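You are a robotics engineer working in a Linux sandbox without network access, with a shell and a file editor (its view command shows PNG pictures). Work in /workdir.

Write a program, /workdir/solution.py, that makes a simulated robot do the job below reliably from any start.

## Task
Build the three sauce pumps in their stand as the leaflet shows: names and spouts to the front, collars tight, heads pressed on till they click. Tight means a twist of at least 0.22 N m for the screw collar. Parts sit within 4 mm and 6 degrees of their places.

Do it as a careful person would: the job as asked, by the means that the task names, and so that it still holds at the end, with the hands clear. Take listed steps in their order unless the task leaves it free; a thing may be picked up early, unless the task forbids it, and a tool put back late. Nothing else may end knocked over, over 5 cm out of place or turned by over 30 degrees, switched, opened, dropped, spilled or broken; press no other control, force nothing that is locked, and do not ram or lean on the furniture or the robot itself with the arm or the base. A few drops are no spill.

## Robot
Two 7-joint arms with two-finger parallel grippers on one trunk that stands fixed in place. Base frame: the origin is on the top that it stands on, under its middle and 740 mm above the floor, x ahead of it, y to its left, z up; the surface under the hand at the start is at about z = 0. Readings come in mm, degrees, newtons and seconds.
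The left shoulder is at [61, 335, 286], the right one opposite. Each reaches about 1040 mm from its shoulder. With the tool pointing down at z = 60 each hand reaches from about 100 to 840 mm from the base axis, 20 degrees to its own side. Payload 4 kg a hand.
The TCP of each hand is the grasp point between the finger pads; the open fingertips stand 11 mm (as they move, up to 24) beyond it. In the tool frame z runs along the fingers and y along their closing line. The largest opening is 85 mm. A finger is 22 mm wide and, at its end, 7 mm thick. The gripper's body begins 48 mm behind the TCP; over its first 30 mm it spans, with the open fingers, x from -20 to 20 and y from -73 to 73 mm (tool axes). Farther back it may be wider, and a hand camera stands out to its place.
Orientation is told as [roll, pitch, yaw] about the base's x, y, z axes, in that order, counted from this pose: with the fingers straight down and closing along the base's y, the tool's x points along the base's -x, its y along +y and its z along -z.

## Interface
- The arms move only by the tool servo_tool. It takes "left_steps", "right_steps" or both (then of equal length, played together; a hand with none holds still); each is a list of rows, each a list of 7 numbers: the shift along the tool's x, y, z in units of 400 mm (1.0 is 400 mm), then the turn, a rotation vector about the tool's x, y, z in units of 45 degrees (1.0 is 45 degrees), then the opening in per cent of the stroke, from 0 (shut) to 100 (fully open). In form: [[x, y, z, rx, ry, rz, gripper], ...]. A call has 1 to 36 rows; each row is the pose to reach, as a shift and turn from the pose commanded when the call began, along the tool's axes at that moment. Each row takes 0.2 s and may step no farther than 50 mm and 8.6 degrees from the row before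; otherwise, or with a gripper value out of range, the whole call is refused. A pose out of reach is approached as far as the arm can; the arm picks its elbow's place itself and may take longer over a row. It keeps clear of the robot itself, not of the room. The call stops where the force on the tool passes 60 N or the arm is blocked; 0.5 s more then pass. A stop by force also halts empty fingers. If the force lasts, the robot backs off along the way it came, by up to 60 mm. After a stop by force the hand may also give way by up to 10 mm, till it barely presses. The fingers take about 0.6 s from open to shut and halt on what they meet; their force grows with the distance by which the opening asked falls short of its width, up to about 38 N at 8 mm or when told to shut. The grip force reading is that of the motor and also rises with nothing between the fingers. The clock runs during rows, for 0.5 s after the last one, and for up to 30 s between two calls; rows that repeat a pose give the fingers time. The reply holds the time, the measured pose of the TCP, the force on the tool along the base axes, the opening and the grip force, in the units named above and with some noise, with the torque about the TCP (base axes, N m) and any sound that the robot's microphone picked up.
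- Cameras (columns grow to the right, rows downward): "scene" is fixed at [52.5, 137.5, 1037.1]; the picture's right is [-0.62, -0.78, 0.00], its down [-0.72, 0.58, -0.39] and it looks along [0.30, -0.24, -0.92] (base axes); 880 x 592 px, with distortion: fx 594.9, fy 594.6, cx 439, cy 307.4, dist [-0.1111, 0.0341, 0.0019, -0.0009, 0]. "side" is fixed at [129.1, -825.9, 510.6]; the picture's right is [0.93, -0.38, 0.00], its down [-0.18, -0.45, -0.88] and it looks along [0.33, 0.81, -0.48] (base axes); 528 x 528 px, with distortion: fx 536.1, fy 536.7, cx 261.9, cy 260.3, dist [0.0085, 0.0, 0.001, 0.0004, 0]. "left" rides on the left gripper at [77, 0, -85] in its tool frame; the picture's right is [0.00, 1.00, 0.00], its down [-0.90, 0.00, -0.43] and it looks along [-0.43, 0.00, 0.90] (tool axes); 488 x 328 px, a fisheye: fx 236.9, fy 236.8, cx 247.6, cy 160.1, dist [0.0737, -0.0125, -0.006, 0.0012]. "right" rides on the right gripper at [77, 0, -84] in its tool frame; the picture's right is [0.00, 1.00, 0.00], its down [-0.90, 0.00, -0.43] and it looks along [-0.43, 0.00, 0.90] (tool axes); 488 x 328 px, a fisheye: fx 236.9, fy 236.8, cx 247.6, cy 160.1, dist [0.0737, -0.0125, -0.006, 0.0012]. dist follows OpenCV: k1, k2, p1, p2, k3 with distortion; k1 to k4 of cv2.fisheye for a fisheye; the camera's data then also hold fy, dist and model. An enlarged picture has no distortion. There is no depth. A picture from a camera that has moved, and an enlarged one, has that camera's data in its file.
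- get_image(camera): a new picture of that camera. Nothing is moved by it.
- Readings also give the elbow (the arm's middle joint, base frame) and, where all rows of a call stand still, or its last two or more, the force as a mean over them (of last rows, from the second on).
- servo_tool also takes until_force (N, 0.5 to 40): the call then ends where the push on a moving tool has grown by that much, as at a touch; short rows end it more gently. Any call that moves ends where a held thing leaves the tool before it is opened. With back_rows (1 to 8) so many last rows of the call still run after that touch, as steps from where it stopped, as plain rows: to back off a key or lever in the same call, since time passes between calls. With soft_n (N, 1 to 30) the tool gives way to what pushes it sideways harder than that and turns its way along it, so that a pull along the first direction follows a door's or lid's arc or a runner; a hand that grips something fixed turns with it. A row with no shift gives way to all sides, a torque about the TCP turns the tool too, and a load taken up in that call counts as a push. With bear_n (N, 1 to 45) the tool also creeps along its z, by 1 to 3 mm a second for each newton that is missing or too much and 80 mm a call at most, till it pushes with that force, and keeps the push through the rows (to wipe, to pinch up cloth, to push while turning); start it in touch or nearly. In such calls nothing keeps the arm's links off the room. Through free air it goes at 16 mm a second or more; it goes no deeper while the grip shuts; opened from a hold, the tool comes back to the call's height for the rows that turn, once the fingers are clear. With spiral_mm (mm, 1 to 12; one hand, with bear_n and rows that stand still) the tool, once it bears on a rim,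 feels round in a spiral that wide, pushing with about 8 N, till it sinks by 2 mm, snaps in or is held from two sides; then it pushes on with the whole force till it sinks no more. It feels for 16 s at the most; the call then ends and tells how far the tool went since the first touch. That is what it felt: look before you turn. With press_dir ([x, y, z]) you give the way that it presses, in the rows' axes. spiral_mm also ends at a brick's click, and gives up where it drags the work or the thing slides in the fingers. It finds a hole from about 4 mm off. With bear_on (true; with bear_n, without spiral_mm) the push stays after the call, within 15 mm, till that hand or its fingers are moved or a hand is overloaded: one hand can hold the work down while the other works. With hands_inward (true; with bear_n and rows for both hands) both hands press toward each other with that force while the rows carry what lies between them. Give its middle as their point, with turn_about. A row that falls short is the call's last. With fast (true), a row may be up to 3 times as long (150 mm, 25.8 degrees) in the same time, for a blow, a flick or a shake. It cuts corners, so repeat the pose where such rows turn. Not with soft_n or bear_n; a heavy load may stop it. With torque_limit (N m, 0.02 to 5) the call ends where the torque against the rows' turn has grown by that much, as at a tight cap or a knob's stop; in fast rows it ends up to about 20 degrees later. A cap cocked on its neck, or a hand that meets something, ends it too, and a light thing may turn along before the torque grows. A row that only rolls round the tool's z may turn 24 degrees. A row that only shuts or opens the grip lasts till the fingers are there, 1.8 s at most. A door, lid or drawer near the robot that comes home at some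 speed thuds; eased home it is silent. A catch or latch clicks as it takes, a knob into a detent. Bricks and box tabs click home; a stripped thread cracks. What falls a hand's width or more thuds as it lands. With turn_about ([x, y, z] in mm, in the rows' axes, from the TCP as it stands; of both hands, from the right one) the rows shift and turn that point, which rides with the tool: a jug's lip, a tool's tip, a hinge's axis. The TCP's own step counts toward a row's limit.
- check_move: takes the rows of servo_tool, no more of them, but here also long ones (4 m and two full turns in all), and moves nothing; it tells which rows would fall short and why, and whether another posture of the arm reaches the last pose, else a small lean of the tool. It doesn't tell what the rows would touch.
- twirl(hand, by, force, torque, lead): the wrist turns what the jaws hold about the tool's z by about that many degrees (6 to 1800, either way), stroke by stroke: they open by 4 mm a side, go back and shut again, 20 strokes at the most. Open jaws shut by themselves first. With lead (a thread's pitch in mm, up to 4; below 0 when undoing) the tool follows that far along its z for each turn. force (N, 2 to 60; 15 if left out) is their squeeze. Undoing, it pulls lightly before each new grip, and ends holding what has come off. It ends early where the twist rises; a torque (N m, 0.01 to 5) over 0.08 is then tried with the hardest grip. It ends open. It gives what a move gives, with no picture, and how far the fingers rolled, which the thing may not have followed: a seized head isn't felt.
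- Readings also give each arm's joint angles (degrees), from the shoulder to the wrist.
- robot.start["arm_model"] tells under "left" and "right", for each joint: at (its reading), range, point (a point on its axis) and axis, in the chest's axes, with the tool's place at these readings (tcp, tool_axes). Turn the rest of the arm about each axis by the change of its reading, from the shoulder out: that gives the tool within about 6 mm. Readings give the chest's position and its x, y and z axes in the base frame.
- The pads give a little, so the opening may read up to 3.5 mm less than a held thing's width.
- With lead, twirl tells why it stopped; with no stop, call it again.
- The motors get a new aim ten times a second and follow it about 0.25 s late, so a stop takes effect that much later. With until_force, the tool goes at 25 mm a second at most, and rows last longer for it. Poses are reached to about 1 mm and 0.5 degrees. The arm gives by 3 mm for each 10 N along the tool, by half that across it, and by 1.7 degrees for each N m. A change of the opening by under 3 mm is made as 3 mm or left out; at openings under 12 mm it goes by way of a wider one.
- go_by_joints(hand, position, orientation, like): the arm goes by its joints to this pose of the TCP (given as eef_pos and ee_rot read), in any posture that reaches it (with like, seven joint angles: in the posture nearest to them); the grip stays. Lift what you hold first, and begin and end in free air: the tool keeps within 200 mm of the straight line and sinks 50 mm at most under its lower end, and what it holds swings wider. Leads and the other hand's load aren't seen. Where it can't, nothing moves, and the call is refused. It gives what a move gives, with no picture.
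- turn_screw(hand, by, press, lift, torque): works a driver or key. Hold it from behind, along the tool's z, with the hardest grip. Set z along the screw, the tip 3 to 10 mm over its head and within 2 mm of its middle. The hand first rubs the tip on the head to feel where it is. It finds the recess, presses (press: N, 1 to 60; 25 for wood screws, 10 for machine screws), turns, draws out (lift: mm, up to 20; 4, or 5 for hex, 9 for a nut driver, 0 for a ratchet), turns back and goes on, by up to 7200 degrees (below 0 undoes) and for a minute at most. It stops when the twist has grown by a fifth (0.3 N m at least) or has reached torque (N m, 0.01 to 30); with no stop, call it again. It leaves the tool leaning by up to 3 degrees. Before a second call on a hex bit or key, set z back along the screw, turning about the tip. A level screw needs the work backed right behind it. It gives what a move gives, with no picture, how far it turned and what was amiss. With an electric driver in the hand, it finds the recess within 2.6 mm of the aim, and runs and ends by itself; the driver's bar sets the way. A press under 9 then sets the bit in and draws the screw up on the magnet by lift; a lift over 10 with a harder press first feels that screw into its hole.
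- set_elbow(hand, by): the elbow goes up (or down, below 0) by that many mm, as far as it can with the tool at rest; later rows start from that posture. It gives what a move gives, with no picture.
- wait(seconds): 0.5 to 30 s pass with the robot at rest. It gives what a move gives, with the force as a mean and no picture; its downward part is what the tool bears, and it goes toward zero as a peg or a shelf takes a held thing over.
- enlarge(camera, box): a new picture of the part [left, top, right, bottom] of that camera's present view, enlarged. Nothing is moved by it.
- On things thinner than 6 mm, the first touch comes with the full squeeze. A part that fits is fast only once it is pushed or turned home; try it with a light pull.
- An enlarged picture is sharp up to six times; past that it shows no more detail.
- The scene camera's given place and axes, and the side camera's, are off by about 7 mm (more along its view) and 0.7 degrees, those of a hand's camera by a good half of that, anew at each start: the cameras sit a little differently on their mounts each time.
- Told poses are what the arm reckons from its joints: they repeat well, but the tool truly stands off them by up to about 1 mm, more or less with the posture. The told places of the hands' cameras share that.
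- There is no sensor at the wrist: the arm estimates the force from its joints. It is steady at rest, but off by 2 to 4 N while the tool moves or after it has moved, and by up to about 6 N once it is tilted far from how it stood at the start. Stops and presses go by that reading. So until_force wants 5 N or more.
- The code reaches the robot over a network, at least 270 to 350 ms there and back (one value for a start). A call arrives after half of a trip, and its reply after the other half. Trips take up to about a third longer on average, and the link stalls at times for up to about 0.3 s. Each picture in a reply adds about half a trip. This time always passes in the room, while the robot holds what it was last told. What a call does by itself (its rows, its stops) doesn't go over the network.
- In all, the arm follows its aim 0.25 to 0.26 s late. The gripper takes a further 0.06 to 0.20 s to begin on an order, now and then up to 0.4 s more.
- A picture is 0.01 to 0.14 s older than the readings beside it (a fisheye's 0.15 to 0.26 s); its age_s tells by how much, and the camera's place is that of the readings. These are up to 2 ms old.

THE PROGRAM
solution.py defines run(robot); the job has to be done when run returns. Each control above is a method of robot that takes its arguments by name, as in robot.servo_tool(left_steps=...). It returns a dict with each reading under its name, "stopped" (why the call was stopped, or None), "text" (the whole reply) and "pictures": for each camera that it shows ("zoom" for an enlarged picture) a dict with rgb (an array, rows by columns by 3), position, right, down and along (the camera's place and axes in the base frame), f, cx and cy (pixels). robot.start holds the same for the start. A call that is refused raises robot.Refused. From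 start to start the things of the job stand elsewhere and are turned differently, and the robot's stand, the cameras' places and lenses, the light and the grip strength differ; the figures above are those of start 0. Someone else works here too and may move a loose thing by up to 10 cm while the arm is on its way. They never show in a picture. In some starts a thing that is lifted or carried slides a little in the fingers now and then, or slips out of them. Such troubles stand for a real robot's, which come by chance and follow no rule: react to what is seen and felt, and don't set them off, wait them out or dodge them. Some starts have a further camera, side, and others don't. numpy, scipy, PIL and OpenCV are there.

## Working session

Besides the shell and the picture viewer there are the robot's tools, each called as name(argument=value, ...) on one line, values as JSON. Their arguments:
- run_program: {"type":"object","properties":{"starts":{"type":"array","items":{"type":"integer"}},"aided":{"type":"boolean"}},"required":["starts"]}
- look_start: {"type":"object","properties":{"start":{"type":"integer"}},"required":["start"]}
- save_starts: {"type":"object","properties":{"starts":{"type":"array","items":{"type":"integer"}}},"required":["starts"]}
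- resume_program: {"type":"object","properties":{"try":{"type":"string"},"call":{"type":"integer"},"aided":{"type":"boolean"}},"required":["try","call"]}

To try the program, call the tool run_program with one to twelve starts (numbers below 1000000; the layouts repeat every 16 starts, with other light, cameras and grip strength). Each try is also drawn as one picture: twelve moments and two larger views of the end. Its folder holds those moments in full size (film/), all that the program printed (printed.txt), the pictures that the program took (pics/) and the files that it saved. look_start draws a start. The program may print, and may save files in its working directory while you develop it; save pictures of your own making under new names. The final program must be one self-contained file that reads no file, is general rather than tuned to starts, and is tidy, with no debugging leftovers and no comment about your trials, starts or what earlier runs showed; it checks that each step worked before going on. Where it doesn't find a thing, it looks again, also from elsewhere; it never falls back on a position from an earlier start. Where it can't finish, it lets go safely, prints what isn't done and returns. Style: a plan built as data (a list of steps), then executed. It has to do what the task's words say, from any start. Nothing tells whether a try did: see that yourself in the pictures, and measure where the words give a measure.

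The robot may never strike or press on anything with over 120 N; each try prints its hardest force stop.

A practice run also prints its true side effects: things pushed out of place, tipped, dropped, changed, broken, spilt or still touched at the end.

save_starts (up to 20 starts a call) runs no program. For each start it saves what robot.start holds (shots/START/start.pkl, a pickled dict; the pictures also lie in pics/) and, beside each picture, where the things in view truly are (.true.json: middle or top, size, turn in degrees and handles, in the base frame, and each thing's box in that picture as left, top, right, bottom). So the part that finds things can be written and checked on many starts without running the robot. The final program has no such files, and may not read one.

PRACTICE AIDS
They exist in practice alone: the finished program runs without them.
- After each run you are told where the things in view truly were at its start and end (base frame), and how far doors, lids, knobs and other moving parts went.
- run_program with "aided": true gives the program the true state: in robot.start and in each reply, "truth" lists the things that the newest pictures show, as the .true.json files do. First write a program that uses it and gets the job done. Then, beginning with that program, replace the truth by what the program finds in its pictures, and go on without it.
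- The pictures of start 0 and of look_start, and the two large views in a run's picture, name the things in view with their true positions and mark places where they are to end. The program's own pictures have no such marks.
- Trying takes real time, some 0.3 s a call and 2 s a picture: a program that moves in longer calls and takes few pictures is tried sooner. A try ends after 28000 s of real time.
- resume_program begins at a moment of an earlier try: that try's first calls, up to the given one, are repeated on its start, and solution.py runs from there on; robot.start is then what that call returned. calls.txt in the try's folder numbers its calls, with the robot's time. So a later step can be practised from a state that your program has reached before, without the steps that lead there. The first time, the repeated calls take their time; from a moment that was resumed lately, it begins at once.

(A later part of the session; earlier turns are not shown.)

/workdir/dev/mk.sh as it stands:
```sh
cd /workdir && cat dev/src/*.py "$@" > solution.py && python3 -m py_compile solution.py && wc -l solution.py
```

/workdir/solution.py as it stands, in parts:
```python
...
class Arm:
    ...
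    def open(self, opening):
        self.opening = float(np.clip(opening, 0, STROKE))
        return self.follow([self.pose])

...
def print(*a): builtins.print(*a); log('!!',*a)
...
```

```bash
cd /workdir; cat dev/src/g_hold.py dev/src/c_sfind.py
```

```text
# -------------------------------------------------------------------------------- grasps

def both_ways(*angles):
    return tuple(dict.fromkeys(sign * angle for angle in angles for sign in (1, -1)))


ALL_ROUND = tuple(range(0, 360, 15))
LEANS = both_ways(0, 12, 24, 36, 45, 57, 78, 90, 123, 135)


@dataclass(frozen=True)
class Hold:
    """How a kind of part is gripped and set in.

    It is gripped at one of its points, at one of its turns, leans and rolls, with the fingertips
    at most one of its bites past that point. Within span of their middle, they stay at least lowest
    over its foot. Its foot ends at the height seat in the stand. Counted from there, it meets its
    hole's rim at entry, may halt at perch till it is made fast, is felt into its hole if it stops
    above snag, and may be let go below loose. It comes down run_up in front of its place. A shift
    in the fingers counts as seen if it exceeds blur.
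    """
    height: float
    width: float
    points: tuple
    lowest: float
    turns: tuple
    seat: float
    entry: float
    perch: float = 0.0
    snag: float = 3.5
    loose: float = 3.5
    run_up: float = 0.0
    blur: float = 2.5
    span: float = 11.0
    leans: tuple = LEANS
    rolls: tuple = (0,)
    bites: tuple = (16,)


HOLDS = {
    "crock": Hold(78, 56, ((0, 0, 50),), 34, (0, 90, 180, 270), seat=POCKET_FLOOR, entry=18),
    "barrel": Hold(90, 19.4, ((0, 0, 84),), 72.5, ALL_ROUND, seat=18, entry=68),
    "collar": Hold(17, 47, ((0, 0, 9),), 2.5, ALL_ROUND, seat=75.5, entry=19, perch=4.4, snag=8, loose=8),
    "plunger": Hold(50, 12, ((0, 0, 27),), 24.5, ALL_ROUND, seat=88, entry=20, perch=17.5, snag=19, loose=19, span=5),
    "head": Hold(21, 26, ((0, 0, 10), (5, 0, 10), (-5, 0, 10)), 3, (0, 180, -15, 15, 165, 195, -30, 30, 150, 210),
                 seat=130, entry=8, perch=7.3, snag=10.8, loose=10.8),
    "pan": Hold(18, 3, tuple(itertools.product((18.4, -18.4), (44, -44, 38, -38, 50, -50), (13,))), 8.7, (90, 270),
                seat=RECESS_FLOOR, entry=10, snag=1.5, loose=9, run_up=25, blur=12),
}


def makeshift(kind, width, points, leans, **others):
    """A hold that only serves to lay a fallen part down more handily."""
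    return kind, replace(HOLDS[kind], width=width, points=points, lowest=-99, leans=both_ways(*leans),
                         bites=(16, 8, 5.5, 3.5), **others)


MAKESHIFTS = (makeshift("barrel", 22, ((0, 0, 47),), (78, 90, 112, 135)),
              makeshift("barrel", 8, ((0, 0, 12),), (45, 57, 68, 78, 90, 112)),
              makeshift("collar", 47, ((0, 0, 9),), (0, 24, 90, 156, 180)),
              makeshift("plunger", 12, ((0, 0, 10), (0, 0, 22)), (57, 78, 90, 102, 123)),
              makeshift("plunger", 50, tuple(itertools.product(both_ways(0, 7), both_ways(0, 7), (25,))), (0,),
                        rolls=(90, -90)),
              makeshift("head", 26, ((0, 0, 10),), (0, 24, 156, 180)),
              makeshift("head", 21, ((0, 0, 10.5),), (0, 15), rolls=(90, -90)),
              makeshift("head", 7.5, ((26, 0, 13.8), (40, 0, 13.6)), (0, 20), turns=(0, 180), rolls=ALL_ROUND))


def grasps_of(part, hold):
    """Tool poses in the part's frame, each as deep as the part and the table allow, with a cost."""
    for point, turn, lean, roll in itertools.product(hold.points, hold.turns, hold.leans, hold.rolls):
        centred = frame(*point, turn, lean, roll) @ DOWN
        tool = part.pose @ centred
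        floors = [(tool, 2.2, 11), (centred, hold.lowest, hold.span)][:1 + (abs(lean) <= 90)]
        depth = min((pose[2, 3] - floor - span * abs(pose[2, 0])) / max(-pose[2, 2], 0.1)
                    for pose, floor, span in floors)
        if depth > -6 and tool[2, 2] < -0.5 and abs(tool[2, 1]) < 0.5:
            cost = (180 - lean_of(tool)) / 2 + 60 * abs(tool[2, 1]) + 2 * min(norm(point[:2]), 5)
            for bite in sorted({min(depth, bite) for bite in hold.bites}):
                yield centred @ frame(z=bite - fingertip(hold.width)), cost + min(depth, 16) - bite


def strain(side, tool, body, room, rise=0.0):
    """How awkward a tool pose is, for the arm and among the things; infinite if it can't be taken."""
    spare = ease(side, [tool, raised(tool, rise)]).min()
    if spare < 2:
        return np.inf
    points = moved(tool, body)
    gap, roll = room.gap(points), abs(posture(side, tool)[0, 6])
    return 60 / spare + 40 / gap + room.risk(points) / 4 + max(roll - 125, 0) / 3 if gap else np.inf


def transfers(side, part, hold, goals, room):
    """The ways to carry a part to one of some goals, as (cost, opening, grasp, goal)."""
    known = {}
    wide, narrow = ((hold.width + extra, np.vstack([cloud_of(gripper(round(hold.width + e)), 10) for e in (0, extra)]))
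                    for extra in (18, 9))
    for grasp, cost in grasps_of(part, hold):
        taking, opening = min((strain(side, part.pose @ grasp, hand, room, 70) + 3 * rank, opening)
                              for rank, (opening, hand) in enumerate((wide, narrow)))
        for goal in goals if taking < np.inf else ():
            tool = goal @ grasp
            key = (np.round(tool, 1) + 0).tobytes()
            if key not in known and tool[2, 2] < -0.5:
                known[key] = (strain(side, tool, narrow[1], room, hold.entry + 40)
                              + abs(posture(side, tool)[0, 6]) / 60)
            if known.get(key, np.inf) < np.inf:
                yield cost + taking + known[key], opening, grasp, goal


def pushes(side, part, before, after, length=60):
    """The ways to slide a part with the shut fingertips, as (cost, start, end), in the room with and without it."""
    points, hand = part.cloud(5), cloud_of(gripper(0), 10)
    base = points[points[:, 2] < points[:, 2].min() + 15]
    for heading in ALL_ROUND:
        track = frame(*base.mean(0)[:2], yaw=heading)
        behind = moved(inv(track), base)[:, 0].min() - 15
        space = [min(np.percentile(after.space(points + way * track[:3, 0]), 8), 40) for way in (length / 2, length)]
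        for offset, turn, lean in itertools.product(both_ways(0, 7), (0, 90, 180, 270), both_ways(0, 12, 25)):
            tools = [track @ frame(behind + way, offset, 3 + abs(lean) / 5, turn, lean) @ DOWN @ frame(z=-fingertip(0))
                     for way in np.linspace(0, length + 8, 4)]
            if all(space) and strain(side, tools[0], hand, before, 70) < np.inf:
                cost = max(strain(side, tool, hand, after, 70) for tool in tools)
                yield cost + 2 * abs(offset) - sum(space), tools[0], tools[-1]


def alike(kind, pose):
    """The poses in which a part looks the same as in this one."""
    period = 360 if kind == "crock" else SYMMETRY[kind] or 15
    return [pose @ frame(yaw=yaw) for yaw in range(0, 360, period)]


@dataclass(frozen=True)
class Stock:
    """How many of a kind the kit has, and what tells one from the things round it."""
    count: int
    cell: float
    score: float
    light: tuple = (-9, 9)


STOCK = {"pan": Stock(1, 3, 0.3, (-9, -0.15)), "crock": Stock(3, 1.5, 0.3), "barrel rack": Stock(1, 3, 0.35),
         "full rack": Stock(1, 3, 0.28), "collar": Stock(3, 1.5, 0.36, (-9, -0.2)),
         "barrel": Stock(3, 1.5, 0.34, (-0.35, 9)), "head": Stock(3, 1.5, 0.34, (-9, -0.2)),
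         "plunger": Stock(3, 1.0, 0.34, (-0.35, 9))}
SAUCES = {"steak": (-0.47, 0.1, -0.05), "chili": (-0.4, 0.63, 0.05), "mustard": (-0.15, 0.05, -0.65)}
RACKED, NAME_BAND = 5.0, (28, 54)


def find(kind, sweep, known, rests=(frame(),)):
    """Parts of a kind that a sweep shows and that aren't known yet, the clearest first."""
    stock, found = STOCK[kind], []
    leaflets = [part for part in known if part.kind == "leaflet"]
    candidates = [best_fit(part, sweep.views, [other for other in known if part.share_in(other) == 0],
                           look_alikes(part), reaches=(4, 2, 2))
                  for rest in rests for part in sweep.search(kind, rest, stock.count + 5)]
    for part in sorted(candidates, key=lambda part: -part.score):
        part.tone = tint(part, sweep.views, known)
        if is_likely(part, [*known, *found]) and not any(lies_behind(part, leaflet) for leaflet in leaflets):
            part.name = min(SAUCES, key=lambda sauce: norm(part.tone - SAUCES[sauce])) if kind == "crock" else kind
            found.append(part)
    return found


def is_faint(part):
    """Whether a part is hard to make out: a lying plunger mirrors the table."""
    return part.kind == "plunger" and lean_of(part.pose) > 60


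def look_alikes(part):
    """A part's pose and those it may be mistaken for: a lying plunger's length is all one, but for its stem."""
    if not is_faint(part):
        return [part.pose]
    return [part.pose @ frame(z=shift) @ flip for shift in (0, 8, -8) for flip in (frame(), frame(z=50, roll=180))]


def is_likely(part, known):
    """Whether a fitted part is clear enough, as light as its kind, and in a place of its own."""
    stock = STOCK[part.kind]
    return (part.score > stock.score and stock.light[0] < part.tone[0] < stock.light[1]
            and all(part.share_in(other) + other.share_in(part) < 0.3 for other in known))


def find_at(part, views, known, poses):
    """Copies of a part that the views show at or near some poses."""
    copies = [best_fit(part, views, known, near(pose, 4), freedom=UPRIGHT) for pose in poses]
    return [copy for copy in copies if copy.score > 0.5 and is_likely(replace(copy, tone=tint(copy, views, known)), [])]


def likeness_map(part, views, known, corner, cell):
    """For a block of cells over the table, how well the views agree that a part's tone is there."""
    votes, counts = np.zeros((2, 91, 91, 30))
    for view, level in itertools.product(views, range(votes.shape[2])):
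        spots = corner + cell * np.insert(np.indices(votes.shape[:2]).reshape(2, -1).T, 2, level, axis=1)
        seen = view.shows(spots, known)
        if seen.sum() > 300:
            tones = view.tones(view.project(spots))[:, 0]
            unlike = norm((tones - np.median(tones[seen], axis=0) - part.tone) * [0.6, 1, 1], axis=1)
            votes[..., level] += (seen * np.exp(-(unlike / 0.3) ** 2)).reshape(votes.shape[:2])
            counts[..., level] += seen.reshape(votes.shape[:2])
    return (votes / (counts + 1)) ** 2


def find_fallen(part, views, known, room):
    """Copies of a part that has come to rest anyhow near where it was: found by its tone, then by its edges."""
    cell, corner = 4.0, np.r_[part.pose[:2, 3] - 180, 2]
    likeness = likeness_map(part, views, known, corner, cell)
    blobs = ndimage.gaussian_filter(likeness, 2, mode="constant")
    spots = corner + cell * np.argwhere((blobs == ndimage.maximum_filter(blobs, 9)) & (blobs > 0.01))
    spots = sorted(spots[room.fall(spots[:, None]) < 60],
                   key=lambda spot: -blobs[tuple(np.int32((spot - corner) / cell))])
    surface, random, found = cloud_of(part.solids, 6), np.random.default_rng(), []
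    for spot in spots[:3]:
        poses = np.tile(np.eye(4), (4000, 1, 1))
        poses[:, :3, :3] = Rotation.random(len(poses), random).as_matrix()
        poses[:, :3, 3] = random.normal(spot, 8, (len(poses), 3)) - poses[:, :3, :3] @ surface.mean(0)
        clouds = np.array([moved(pose, surface) for pose in poses])
        falls = np.outer(room.fall(clouds), [0, 0, 1])
        poses[:, :3, 3] -= falls
        merit = ndimage.map_coordinates(likeness, ((clouds - falls[:, None] - corner) / cell).T, order=1).mean(0)
        found.append(fit_at_rest(part, views, known, poses[np.argsort(-merit)[:40]], room))
    return [copy for copy in found if is_likely(replace(copy, tone=tint(copy, views, known)), known)]


def find_rolled(part, views, known, room):
    """A copy of a sighted part, fitted as if it lay along the same line, but rolled over or propped up."""
    surface = part.cloud(6)
    x, y = np.linalg.eigh(np.cov(surface[:, :2].T))[1][:, -1]
    line = frame(*surface.mean(0), yaw=np.degrees(np.arctan2(y, x)))
    poses = [line @ frame(pitch=pitch, roll=roll) @ inv(line) @ part.pose
             for pitch in (0, 18, -18) for roll in range(0, 360, 30)]
    starts = [raised(pose, -room.fall(replace(part, pose=pose).cloud(3))) for pose in poses]
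    return fit_at_rest(part, views, known, starts, room)


def fit_at_rest(part, views, known, starts, room):
    """A copy of a part, fitted in any attitude in which it rests on something; a round one with its x downward."""
    rests = lambda copy: abs(room.fall(copy.cloud(3))) < 6
    rough = best_fit(part, views, known, starts, rests, freedom=FREE, reaches=(9, 7, 5, 4, 3, 2, 1.5))
    found = best_fit(part, views, known, tilted(rough.pose), rests, freedom=FREE, reaches=(6, 4, 2.5, 1.5, 1.5))
    if part.kind in ROUND:
        found.pose = found.pose @ frame(yaw=np.degrees(np.arctan2(-found.pose[2, 1], -found.pose[2, 0])))
    return found


def lies_behind(part, leaflet):
    x, y = (inv(leaflet.pose) @ part.pose)[:2, 3]
    return x < (0 if abs(y) < leaflet.solids[0].half_y else -Room.WALL_DEPTH)


def find_stand(views, centre=(400, -200), half=700):
    """The stand: pale, and bluer than the table all over. Its pockets alone would fit either way round."""
    stands = [Part("stand", found.pose @ flip, name="stand")
              for found in Sweep(views, centre, half, 4).search("stand", frame(), 4)
              for flip in (frame(), frame(2 * POCKET_X, yaw=180))]
    for stand in stands:
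        fit([stand], views, reaches=(8, 5, 3, 2))
    return max(stands, key=lambda stand: stand.score + 0.5 * tint(stand, views)[2])


def find_leaflet(stand, views):
    """The leaflet, which leans back behind the stand. Its panels alone would also fit a column aside."""
    starts = [frame(stand.pose[0, 3] + x, stand.pose[1, 3] + y, yaw=180)
              for x in (80, 105, 130, 155) for y in (-75, -45, -15, 15, 45, 75)]
    leaflet = best_fit(Part("leaflet", None, name="leaflet"), views, [stand], starts, reaches=(20, 12, 7, 4))
    for shifts in ((-COLUMN, 0, COLUMN), (-7, 0, 7)):
        starts = [leaflet.pose @ frame(x, y, yaw=yaw) for x in (-6, 0, 6) for y in shifts for yaw in (-2, 0, 2)]
        leaflet = best_fit(leaflet, views, [stand], starts, reaches=(10, 6, 4, 3, 2))
    return leaflet


def find_kit(stand, views):
    """Everything of the kit that the views show round the stand."""
    kit = [stand, find_leaflet(stand, views)]
    sweeps = {cell: Sweep(views, stand.pose[:2, 3] - [30, 0], 540, cell) for cell in (1.5, 3)}
    for kind, stock in STOCK.items():
        for part in find(kind, sweeps[stock.cell], kit) if kind != "plunger" else ():
            if sum(other.name == part.name for other in kit) < (1 if kind == "crock" else stock.count):
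                kit.append(part)
    for rack in [part for part in kit if part.kind == "full rack"]:
        rack.kind = rack.name = "plunger rack"
        kit += [Part("plunger", rack.pose @ frame(0, y, RACKED), 0.5, "plunger") for y in (-66, 0, 66)]
    return kit


def lettering(face, view, parts):
    """How strongly a crock's face, given as the crock's frame turned to it, shows upright strokes."""
    grid = np.stack(np.meshgrid(28.0, np.arange(-19, 19, 0.4), np.arange(*NAME_BAND, 0.8)), -1)[:, 0]
    points = moved(face, grid)
    if view.shows(points[::4, ::3].reshape(-1, 3), parts).mean() < 0.7:
        return np.nan
    patch = cv2.GaussianBlur(view.tones(view.project(points)), (0, 0), 1.2)
    return float(np.median(np.abs(patch[3:] - patch[:-3]).sum(2).max(1)))
```

```bash
cd /workdir; sh dev/mk.sh; awk 'length>120{print FILENAME": "FNR": "length}' solution.py; python -m pyflakes solution.py 2>&1 | head; python - <<'E'
import ast,re,collections
src=open('solution.py').read(); t=ast.parse(src)
names=collections.Counter(re.findall(r'[A-Za-z_]\w*',src))
defs=[n.name for n in ast.walk(t) if isinstance(n,(ast.FunctionDef,ast.ClassDef))]
for n in t.body:
    if isinstance(n,ast.Assign):
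        for x in ast.walk(n.targets[0]):
            if isinstance(x,ast.Name): defs.append(x.id)
    if isinstance(n,(ast.Import,ast.ImportFrom)): defs+=[a.asname or a.name for a in n.names]
print('once:',[d for d in defs if names[d]<2])
import builtins,symtable
mod={}; exec(compile(src,'s','exec'),mod) if False else None
import importlib; s=importlib.import_module('solution')
def walk(tb):
    for sy in tb.get_symbols():
        if sy.is_global() and sy.is_referenced() and not hasattr(s,sy.get_name()) and not hasattr(builtins,sy.get_name()): print('undefined',sy.get_name(),tb.get_name())
    for c in tb.get_children(): walk(c)
walk(symtable.symtable(src,'s','exec'))
E
grep -n "open(\|pickle\|truth\|TODO\|debug" solution.py | grep -v "arm.open\|def open\|self.open"; diff <(cat dev/src_v9/*.py) solution.py | grep -c '^[<>]'
```

```text
1896 solution.py
python3.13: No module named pyflakes
once: ['run', '__str__']
undefined kind top
undefined period top
157
```

```bash
cd /workdir; cat dev/src/a_geom.py dev/src/b_model.py dev/src/c_see.py
```

```text
"""Builds the three sauce pumps in their stand, as the leaflet shows.

The hand cameras survey the table and fit edge models of the parts to what they see. The
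job is a list of steps, one for each part; a step looks again at its part and its place,
picks an arm and a grasp, sets the part in and checks the result by touch and by sight.
Lengths are in mm, angles in degrees, and poses are 4 x 4 matrices in the base frame.
"""
import itertools
from contextlib import suppress
from dataclasses import dataclass, replace
from functools import lru_cache

import cv2
import numpy as np
from scipy import fft, ndimage
from scipy.spatial.transform import Rotation

inv = np.linalg.inv
norm = np.linalg.norm


# ------------------------------------------------------------------------------ geometry

def frame(x=0.0, y=0.0, z=0.0, yaw=0.0, pitch=0.0, roll=0.0):
    (cy, cp, cr), (sy, sp, sr) = (f(np.radians([yaw, pitch, roll])) for f in (np.cos, np.sin))
    return np.array([[cy * cp, cy * sp * sr - sy * cr, cy * sp * cr + sy * sr, x],
                     [sy * cp, sy * sp * sr + cy * cr, sy * sp * cr - cy * sr, y],
                     [-sp, cp * sr, cp * cr, z],
                     [0.0, 0.0, 0.0, 1.0]])


def twist(motion):
    """The pose made of a shift and a rotation vector."""
    pose = frame(*motion[:3])
    pose[:3, :3] = cv2.Rodrigues(np.radians(np.array(motion[3:], float)))[0]
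    return pose


def motion_of(pose):
    return np.r_[pose[:3, 3], Rotation.from_matrix(pose[:3, :3]).as_rotvec(degrees=True)]


def moved(pose, points):
    return points @ pose[:3, :3].T + pose[:3, 3]


def raised(pose, height):
    return frame(z=height) @ pose


def yaw_of(pose):
    return np.degrees(np.arctan2(pose[1, 0], pose[0, 0]))


def lean_of(pose):
    return np.degrees(np.arccos(np.clip(pose[2, 2], -1, 1)))


def wrap(angle):
    return (angle + 180) % 360 - 180


def unit(vectors):
    return vectors / np.maximum(norm(vectors, axis=-1, keepdims=True), 1e-9)


DOWN = frame(pitch=180)


# ---------------------------------------------------------------------------- part models

@dataclass(frozen=True)
class Solid:
    """An upright box with rounded corners, or a cylinder.

    A hollow one is only a rim at z1. A well is sunk into its top: two half widths and the floor's height.
    """
    half_x: float
    half_y: float
    z0: float
    z1: float
    corner: float = 0.0
    fillet: float = 0.0
    place: tuple = ()
    hollow: bool = False
    drawn: bool = True
    well: tuple = ()

    @lru_cache(None)
    def pose(self):
        return frame(*self.place)

    def in_well(self, points):
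        return (np.abs(points[:, :2]) < self.well[:2]).all(1) & (points[:, 2] > self.well[2])

    @lru_cache(None)
    def outline(self, step):
        """Points round the cross-section and their outward normals."""
        core = np.array([self.half_x - self.corner, self.half_y - self.corner, 0])
        points, normals = [], []
        for quarter in range(4):
            axes = frame(yaw=90 * quarter)[:3, :3]
            out, along = np.abs(axes.T @ core)[:2]
            count, arc = round(2 * along / step), round(1.57 * self.corner / min(step, 1.5))
            for s in (np.arange(count) + 0.5) / max(count, 1):
                points.append(axes @ [out + self.corner, along * (2 * s - 1), 0])
                normals.append(axes[:, 0])
            for s in (np.arange(arc) + 0.5) / max(arc, 1) * np.pi / 2:
                normals.append(axes @ [np.cos(s), np.sin(s), 0])
                points.append(axes @ [out, along, 0] + self.corner * normals[-1])
        return np.array(points), np.array(normals)

    def edges(self, eye, step):
        """Points and tangents of the edges that face an eye, both in the part's frame."""
        eye = moved(inv(self.pose()), eye)
        outline, normals = self.outline(step)
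        up = np.sign(self.z1 - self.z0)
        points, tangents = [], []
        for z, sign in ((self.z1, up),) if self.hollow else ((self.z1, up), (self.z0, -up)):
            core = outline - self.fillet * normals + [0, 0, z - sign * self.fillet]
            side, cap = ((eye - core) * normals).sum(1), (eye[2] - core[:, 2]) * sign
            seen = cap > 0 if self.hollow else (side * cap < 0) | ((cap > 0) & (self.fillet < 1.3))
            side, cap = np.where(side * cap < 0, np.abs([side, cap]), 1.0)
            bulge = unit(cap[:, None] * normals + side[:, None] * [0, 0, sign])
            points.append((core + self.fillet * bulge)[seen])
            tangents.append(np.cross([0, 0, 1], normals[seen]))
        heights = np.arange(self.z0 + self.fillet + 1, self.z1 - self.fillet - 1, step)
        for signs in () if self.hollow else itertools.product((1, -1), (1, -1), (0,)):
            core = np.multiply(signs, [self.half_x - self.corner, self.half_y - self.corner, 0])
            across = unit(np.cross([0, 0, 1], eye - core))
            if across[0] * across[1] * signs[0] * signs[1] > 0:
                points.append(core + self.corner * np.abs(across) * signs + np.outer(heights, [0, 0, 1]))
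                tangents.append(np.tile([0.0, 0, 1], (len(heights), 1)))
        return moved(self.pose(), np.vstack(points)), np.vstack(tangents) @ self.pose()[:3, :3].T

    def hides(self, points, eye):
        """Which points, in the part's frame, have this solid between them and the eye."""
        local, centre = inv(self.pose()), [0, 0, (self.z0 + self.z1) / 2]
        start = moved(local, points) - centre
        ray = (eye - points) @ local[:3, :3].T + 1e-9
        shrink = 0.3 + 0.4 * self.fillet
        half = np.array([self.half_x, self.half_y, (self.z1 - self.z0) / 2]) - shrink
        radius = np.hypot(self.half_x - self.corner, self.half_y - self.corner) + self.corner - shrink
        one, two = (-half - start) / ray, (half - start) / ray
        length = (ray[:, :2] ** 2).sum(1)
        middle = -(start[:, :2] * ray[:, :2]).sum(1) / length
        chord = np.sqrt(np.maximum(middle ** 2 - ((start[:, :2] ** 2).sum(1) - radius ** 2) / length, 0))
        enter = np.maximum(np.minimum(one, two).max(1), middle - chord).clip(0)
        leave = np.minimum(np.maximum(one, two).min(1), middle + chord).clip(None, 1)
        if self.well:
            first, last = (self.in_well(centre + start + share[:, None] * ray) for share in (enter, leave))
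            return (enter < leave) & ~(first & last)
        return enter < leave

    @lru_cache(None)
    def cloud(self, step):
        """Points all over the surface, in the part's frame."""
        spread = lambda low, high: np.linspace(low, high, int((high - low) / step) + 2)
        xs, ys = spread(-self.half_x, self.half_x), spread(-self.half_y, self.half_y)
        grid = np.stack(np.meshgrid(xs, ys, spread(self.z0, self.z1), indexing="ij"), -1)
        shell = np.ones(grid.shape[:3], bool)
        shell[1:-1, 1:-1, 1:-1] = False
        points = grid[shell]
        core = np.array([self.half_x, self.half_y]) - self.corner
        inner = np.clip(points[:, :2], -core, core)
        outer = points[:, :2] - inner
        points[:, :2] = inner + unit(outer) * np.minimum(norm(outer, axis=1), self.corner)[:, None]
        if self.well:
            points[self.in_well(points), 2] = self.well[2]
        return moved(self.pose(), points)


def rod(radius, z0, z1, **options):
    return Solid(radius, radius, z0, z1, radius, **options)


def rim(radius, z, **options):
    return rod(radius, z - 1, z, hollow=True, **options)


def sheet(low, high, half_width, **options):
    """A rectangle on the leaflet, measured up its slope."""
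    x, _, z = moved(frame(z=6, pitch=60.5), np.array([-(low + high) / 2, 0, 0]))
    return Solid((high - low) / 2, half_width, -2, 0, place=(x, 0, z, 0, 60.5), **options)


def gripper(width):
    """The hand, in the tool frame, with its fingers this far apart."""
    tip = fingertip(width)
    solids = [Solid(36, 44, -150, -72, 25), Solid(14, 14, -100, -70, place=(77, 0)),
              Solid(25, 16, -125, -92, place=(55, 0)), rod(48, -320, -150),
              Solid(25, 30, -190, -145, place=(65, 0)), Solid(20, 40, -80, -48)]
    for sign in (1, -1):
        span = lambda half_x, y0, y1, z0, z1: Solid(half_x, (y1 - y0) / 2, z0, z1,
                                                    place=(0, sign * (y0 + y1) / 2))
        knuckle = 64 + width / 9
        solids += [span(11, width / 2, width / 2 + 7, tip - 8, tip),
                   span(11, width / 2, width / 2 + 14, tip - 38, tip - 8),
                   span(20, width / 2 + 2, width / 2 + 14, tip - 58, tip - 38),
                   span(14, width / 2 + 14, width / 2 + 31, tip - 58, tip - 42),
                   span(20, 10, max(40, width / 2 + 14), -85, tip - 58),
                   span(14, 10, (width / 2 + 31 + knuckle) / 2, tip - 70, tip - 58),
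                   span(14, 10, knuckle, -85, tip - 70)]
    return tuple(solids)


def fingertip(width):
    """How far the fingertips stand beyond the TCP."""
    return np.sqrt(57.5 ** 2 - (width / 2 - 5.5) ** 2) - 33


PITCH, COLUMN = 88.0, 100.7
POCKET_X, POCKET_FLOOR = -26.3, 8.0
RECESS_X, RECESS_FLOOR = 39.3, 6.0
LEDGES = (RECESS_FLOOR, 13.0, 26.0)  # the levels of the stand

SHAPES = {
    "stand": (Solid(39.5, 135, 0, 26, place=(-26.5, 0)),
              Solid(26.5, 135, 0, 13, place=(39.5, 0), well=(20.5, 126.5, RECESS_FLOOR)),
              Solid(20.5, 126.5, RECESS_FLOOR, 13, place=(RECESS_X, 0), hollow=True),
              *(Solid(29.3, 29.3, POCKET_FLOOR, 26, place=(POCKET_X, y), hollow=True)
                for y in (-PITCH, 0, PITCH))),
    "crock": (Solid(28, 28, 0, 62, 4, 4), rod(18.75, 60, 78, fillet=0.5), rim(16, 78)),
    "barrel": (rod(4, 0, 33), rod(11, 38, 59), rod(14.75, 63, 68, drawn=False), rod(18.2, 68, 70.2),
               rod(10.1, 70.2, 88.7), rim(9.2, 90), rim(7.5, 90), rim(6.45, 88.7)),
    "collar": (rod(23.6, 0, 15.5), rim(22.1, 17), rim(11.25, 17), rod(20.3, 14, 0, hollow=True)),
    "plunger": (rod(6, 0, 42.1), rod(4, 42.1, 49), rim(3, 50)),
    "head": (rod(13, 0, 17), rim(11.5, 19.2), rod(3.75, 13, 52.9, place=(0, 0, 14.05, 0, 90.6)),
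             rod(3.75, 0, 9.7, place=(52.9, 0, 12.5, 0, 140))),
    "pan": (Solid(18, 124, 0, 17, 4, 1.5), Solid(19, 125, 16.5, 18, 4), Solid(17, 123, 2, 18, 2, hollow=True)),
    "plunger rack": (Solid(16, 95, 0, 18),),
    "barrel rack": (Solid(23, 95, 0, 74), *(rim(16, 74, place=(0, y)) for y in (-66, 0, 66))),
    "leaflet": (sheet(0, 300, 210), sheet(8, 270, 201.5, hollow=True), sheet(94, 182, 201.5, hollow=True),
                sheet(94, 270, COLUMN, hollow=True)),
}
SHAPES["full rack"] = SHAPES["plunger rack"] + tuple(
    rod(radius, z0, z1, place=(0, y)) for y in (-66, 0, 66) for radius, z0, z1 in ((6, 18, 47), (4, 47, 55)))
SYMMETRY = {"stand": 360, "crock": 90, "barrel": 0, "collar": 0, "plunger": 0, "head": 360, "pan": 180,
            "plunger rack": 180, "full rack": 180, "barrel rack": 180}
ROUND = [kind for kind, period in SYMMETRY.items() if not period]


@dataclass(eq=False)
class Part:
    """A thing on the table. Its frame has z up its axis and x toward its front.

    Its score is 0 while it is lost; misses are the poses at which it was looked for in vain.
    """
    kind: str
    pose: np.ndarray
    score: float = 0.0
    name: str = ""
    tone: tuple = (0.0, -0.25, 0.35)
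    misses: tuple = ()

    @property
    def solids(self):
        return SHAPES[self.kind]

    def cloud(self, step):
        return moved(self.pose, cloud_of(self.solids, step))

    def share_in(self, other):
        """The share of this part's surface that lies within another part."""
        if other.kind == self.kind and norm((other.pose - self.pose)[:3, 3]) < 8:
            return 1.0
        points = moved(inv(other.pose), self.cloud(6))
        return np.any([solid.hides(points, points + 0.01) for solid in other.solids if not solid.hollow],
                      axis=0).mean()


@lru_cache(64)
def cloud_of(solids, step):
    return np.vstack([solid.cloud(step) for solid in solids if not solid.hollow])


# -------------------------------------------------------------------------------- seeing

FLAT, UPRIGHT, FREE = (0, 1, 5), (0, 1, 2, 5), (0, 1, 2, 3, 4, 5)


class View:
    """An undistorted picture, with the hand that took it. mount corrects the told camera pose.

    Its tones are the logarithms of brightness, redness and blueness, packed as whole numbers.
    """

    STEPS = np.float32(4096)

    def __init__(self, picture, mount, tool, width):
        self.told, self.mount = np.eye(4), mount
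        self.told[:3] = np.array([picture[key] for key in ("right", "down", "along", "position")]).T
        self.f, self.centre = picture["f"], np.array([picture["cx"], picture["cy"]])
        self.tool, self.width = tool, width
        self.hand = [moved(tool, solid.cloud(100)) for solid in gripper(round(width))[5:]]
        self.mask, self.masked_for = None, 0
        self.size = np.array(picture["rgb"].shape[1::-1])
        light = np.log(np.sqrt(cv2.GaussianBlur(np.float32(picture["rgb"]) ** 2, (0, 0), 0.8)) + 30)
        tones = light @ np.float32([[0.33, 2, 0], [0.34, -2, -2], [0.33, 0, 2]])
        slopes = [cv2.Sobel(tones, -1, dx, 1 - dx, scale=1 / 8) for dx in (1, 0)]
        self.noise = float(np.median(norm(np.dstack(slopes), axis=2))) + 0.002
        self.packed = np.int16(tones * self.STEPS)

    @property
    def pose(self):
        return self.told @ self.mount

    def project(self, points):
        local = moved(inv(self.pose), points)
        return local[..., :2] / np.maximum(local[..., 2:], 1) * self.f + self.centre

    def sample(self, image, pixels):
        pixels = np.float32(pixels).reshape(len(pixels), -1, 2)
        return cv2.remap(image, pixels, None, cv2.INTER_LINEAR, borderMode=cv2.BORDER_REPLICATE)

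    def tones(self, pixels):
        return self.sample(self.packed, pixels) / self.STEPS

    def shows(self, points, parts=()):
        """Which points lie in the picture and behind neither the hand nor one of the parts."""
        pixels = self.project(points)
        seen = ((pixels > 3) & (pixels < self.size - 4)).all(1)
        eye = self.pose[:3, 3]
        if seen.any():
            x, y, z = moved(inv(self.tool), points[seen]).T
            between_pads = (np.abs(y) < self.width / 2 + 0.5) & (x > -0.9 * z - 45)
            seen[seen] = between_pads | (self.sample(self.clear(), pixels[seen])[:, 0] > 0)
        for part in parts:
            local = inv(part.pose)
            for solid in part.solids:
                if seen.any() and not solid.hollow:
                    seen[seen] = ~solid.hides(moved(local, points[seen]), moved(local, eye))
        return seen

    def clear(self):
        """A mask of the picture without the hand."""
        if np.abs(self.mount - self.masked_for).max() > 0.5:
            self.mask, self.masked_for = np.ones(self.size[::-1], np.uint8), self.mount.copy()
            for corners in self.hand:
                hull = cv2.convexHull(np.int32(self.project(corners)))
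                cv2.fillConvexPoly(self.mask, hull, 0)
                cv2.polylines(self.mask, [hull], True, 0, int(self.f / 50) + 1)
        return self.mask

    def edges(self, part, parts, step):
        """The part's visible edge points, their picture normals, and pixels per mm of shift."""
        eye = moved(inv(part.pose), self.pose[:3, 3])
        found = [solid.edges(eye, step) for solid in part.solids if solid.drawn]
        points = moved(part.pose, np.vstack([points for points, _ in found]))
        tangents = np.vstack([tangents for _, tangents in found]) @ part.pose[:3, :3].T
        seen = self.shows(points, {part, *parts})
        points, tangents = points[seen], tangents[seen]
        pixels = self.project(points)
        normals = unit(self.project(points + 0.1 * tangents) - pixels)[:, ::-1] * [1, -1]
        gains = ((self.project(points[:, None] + 0.1 * np.eye(3)) - pixels[:, None])
                 * normals[:, None]).sum(2) * 10
        return points, pixels, normals, gains

    def match(self, pixels, normals, reach):
        """For each edge point, the offset to the best picture edge within reach, and its merit."""
        steps = np.linspace(-1, 1, 25)
        line = pixels[:, None] + (steps[:, None] * (normals * reach[:, None])[:, None])
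        forth, aside = 0.8 * normals[:, None], 0.8 * normals[:, None, ::-1] * [1, -1]
        a, b, c, d = (self.tones(line + i * forth + j * aside) for i in (1, -1) for j in (1, -1))
        across, along = norm(a + b - c - d, axis=2) / 3.2, norm(a - b + c - d, axis=2) / 3.2
        merit = across ** 2 / (across ** 2 + 6 * along ** 2 + (2 * self.noise) ** 2)
        linear = across * np.exp(0.6 * (a + b + c + d)[..., 0])
        before, here, after = linear[:, :-2], linear[:, 1:-1], linear[:, 2:]
        peaks = (here > before) & (here >= after)
        best = np.argmax(peaks * (merit * across ** 0.3 * np.exp(-1.5 * steps ** 2))[:, 1:-1], axis=1)
        pick = np.arange(len(best)), best
        fraction = 0.5 * (before - after)[pick] / np.minimum((before - 2 * here + after)[pick], -1e-9)
        return ((steps[best + 1] + np.clip(fraction, -0.5, 0.5) / 12) * reach,
                (peaks * merit[:, 1:-1])[pick])


def fit(parts, views, others=(), reaches=(4, 2.5, 1.5, 1, 1), freedom=FLAT, axes=None, mount=None):
    """Moves parts (and a camera's mount, if given) till their edges lie on the pictures' edges.

    The parts move in the given degrees of freedom of `axes`, or else of a level frame at
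    their middle. Each part's score is the share of its visible edges that the pictures show.
    """
    count = 6 * len(parts) + 6
    for reach in reaches:
        free = [6 * i + j for i in range(len(parts)) for j in freedom]
        if mount is not None:
            free += range(count - 6, count if reach < 5 else count - 3)
        normal, pull = np.eye(count) * 0.3, np.zeros(count)
        pivots = [frame(*part.cloud(100).mean(0)) if axes is None else axes for part in parts]
        for i, (part, pivot) in enumerate(zip(parts, pivots)):
            met = total = 0.0
            for view in views:
                points, pixels, normals, gains = view.edges(part, [*parts, *others], step_for(part))
                if len(points) < 8:
                    continue
                scale = norm(gains, axis=1)
                span = np.maximum(reach * scale, 2.5)
                offsets, merit = view.match(pixels, normals, span)
                rows = np.zeros((len(points), count))
                rows[:, 6 * i:6 * i + 6] = leverage(pivot, points, gains)
                if view.mount is mount:
                    rows[:, -6:] = -leverage(view.pose, points, gains)
                weights = merit / (1 + (offsets / (0.35 * span)) ** 2) / (1 + (0.3 * scale) ** 2)
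                normal += (rows.T * weights) @ rows
                pull += (rows.T * weights) @ offsets
                met += (scale * merit * np.exp(-(offsets / (1.2 + 0.5 * scale)) ** 2)).sum()
                total += scale.sum()
            part.score = met / (total + 10)
        change = np.zeros(count)
        change[free] = np.linalg.solve(normal[np.ix_(free, free)], pull[free])
        for i, (part, pivot) in enumerate(zip(parts, pivots)):
            pose = pivot @ twist(change[6 * i:6 * i + 6]) @ inv(pivot) @ part.pose
            part.pose = pose @ frame(yaw=-yaw_of(inv(part.pose) @ pose)) if part.kind in ROUND else pose
        if mount is not None:
            mount[:] = mount @ twist(change[-6:])


def leverage(pivot, points, gains):
    """Pixels that edge points move for each mm and degree of motion in a pivot's axes."""
    turns = np.radians(np.cross(points - pivot[:3, 3], gains))
    return np.hstack([gains @ pivot[:3, :3], turns @ pivot[:3, :3]])


def step_for(part):
    return float(np.clip(round(max(solid.half_y for solid in part.solids) / 14), 1, 6))


def best_fit(part, views, others, starts, allowed=bool, **options):
    """A copy of the part, fitted from the best of several starting poses. One that isn't allowed scores 0."""
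    copies = [replace(part, pose=start) for start in starts]
    for copy in copies:
        fit([copy], views, [other for other in others if other is not part], **options)
        copy.score *= allowed(copy)
    return max(copies, key=lambda copy: copy.score)


def near(pose, spread):
    return [frame(x, y) @ pose for x, y in spread * np.array([[0, 0], [1, 0], [-1, 0], [0, 1], [0, -1]])]


def tilted(pose):
    return [pose @ frame(z=40) @ twist([0, 0, 0, *turn[:2, 3], 0]) @ frame(z=-40) for turn in near(frame(), 7)]


def all_near(pose, spread, step=1.2):
    return [frame(x, y) @ pose for x, y in itertools.product(np.arange(-spread, spread + 0.1, step), repeat=2)]


def calibrate(mount, parts, views):
    """Finds how a camera truly sits on its hand, from views of the same parts all round."""
    results = []
    for shift in np.vstack([np.zeros(3), np.diag([5, 5, 8]), np.diag([-5, -5, -8])]):
        mount[:], copies = frame(*shift), [replace(part) for part in parts]
        fit(copies, views, reaches=(16, 12, 12, 8, 8, 6, 4, 3, 2, 1.5, 1, 1), mount=mount)
        results.append((sum(copy.score for copy in copies), mount.copy(), copies))
    _, mount[:], copies = max(results, key=lambda result: result[0])
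    for part, copy in zip(parts, copies):
        part.pose = copy.pose if copy.score > 0.4 else part.pose
```

```bash
cd /workdir; cp solution.py dev/solution_v10.py; rm -rf dev/src_v10; cp -r dev/src dev/src_v10; md5sum solution.py
```

```text
638246b609d40a8f8a9974025e58e83b  solution.py
```

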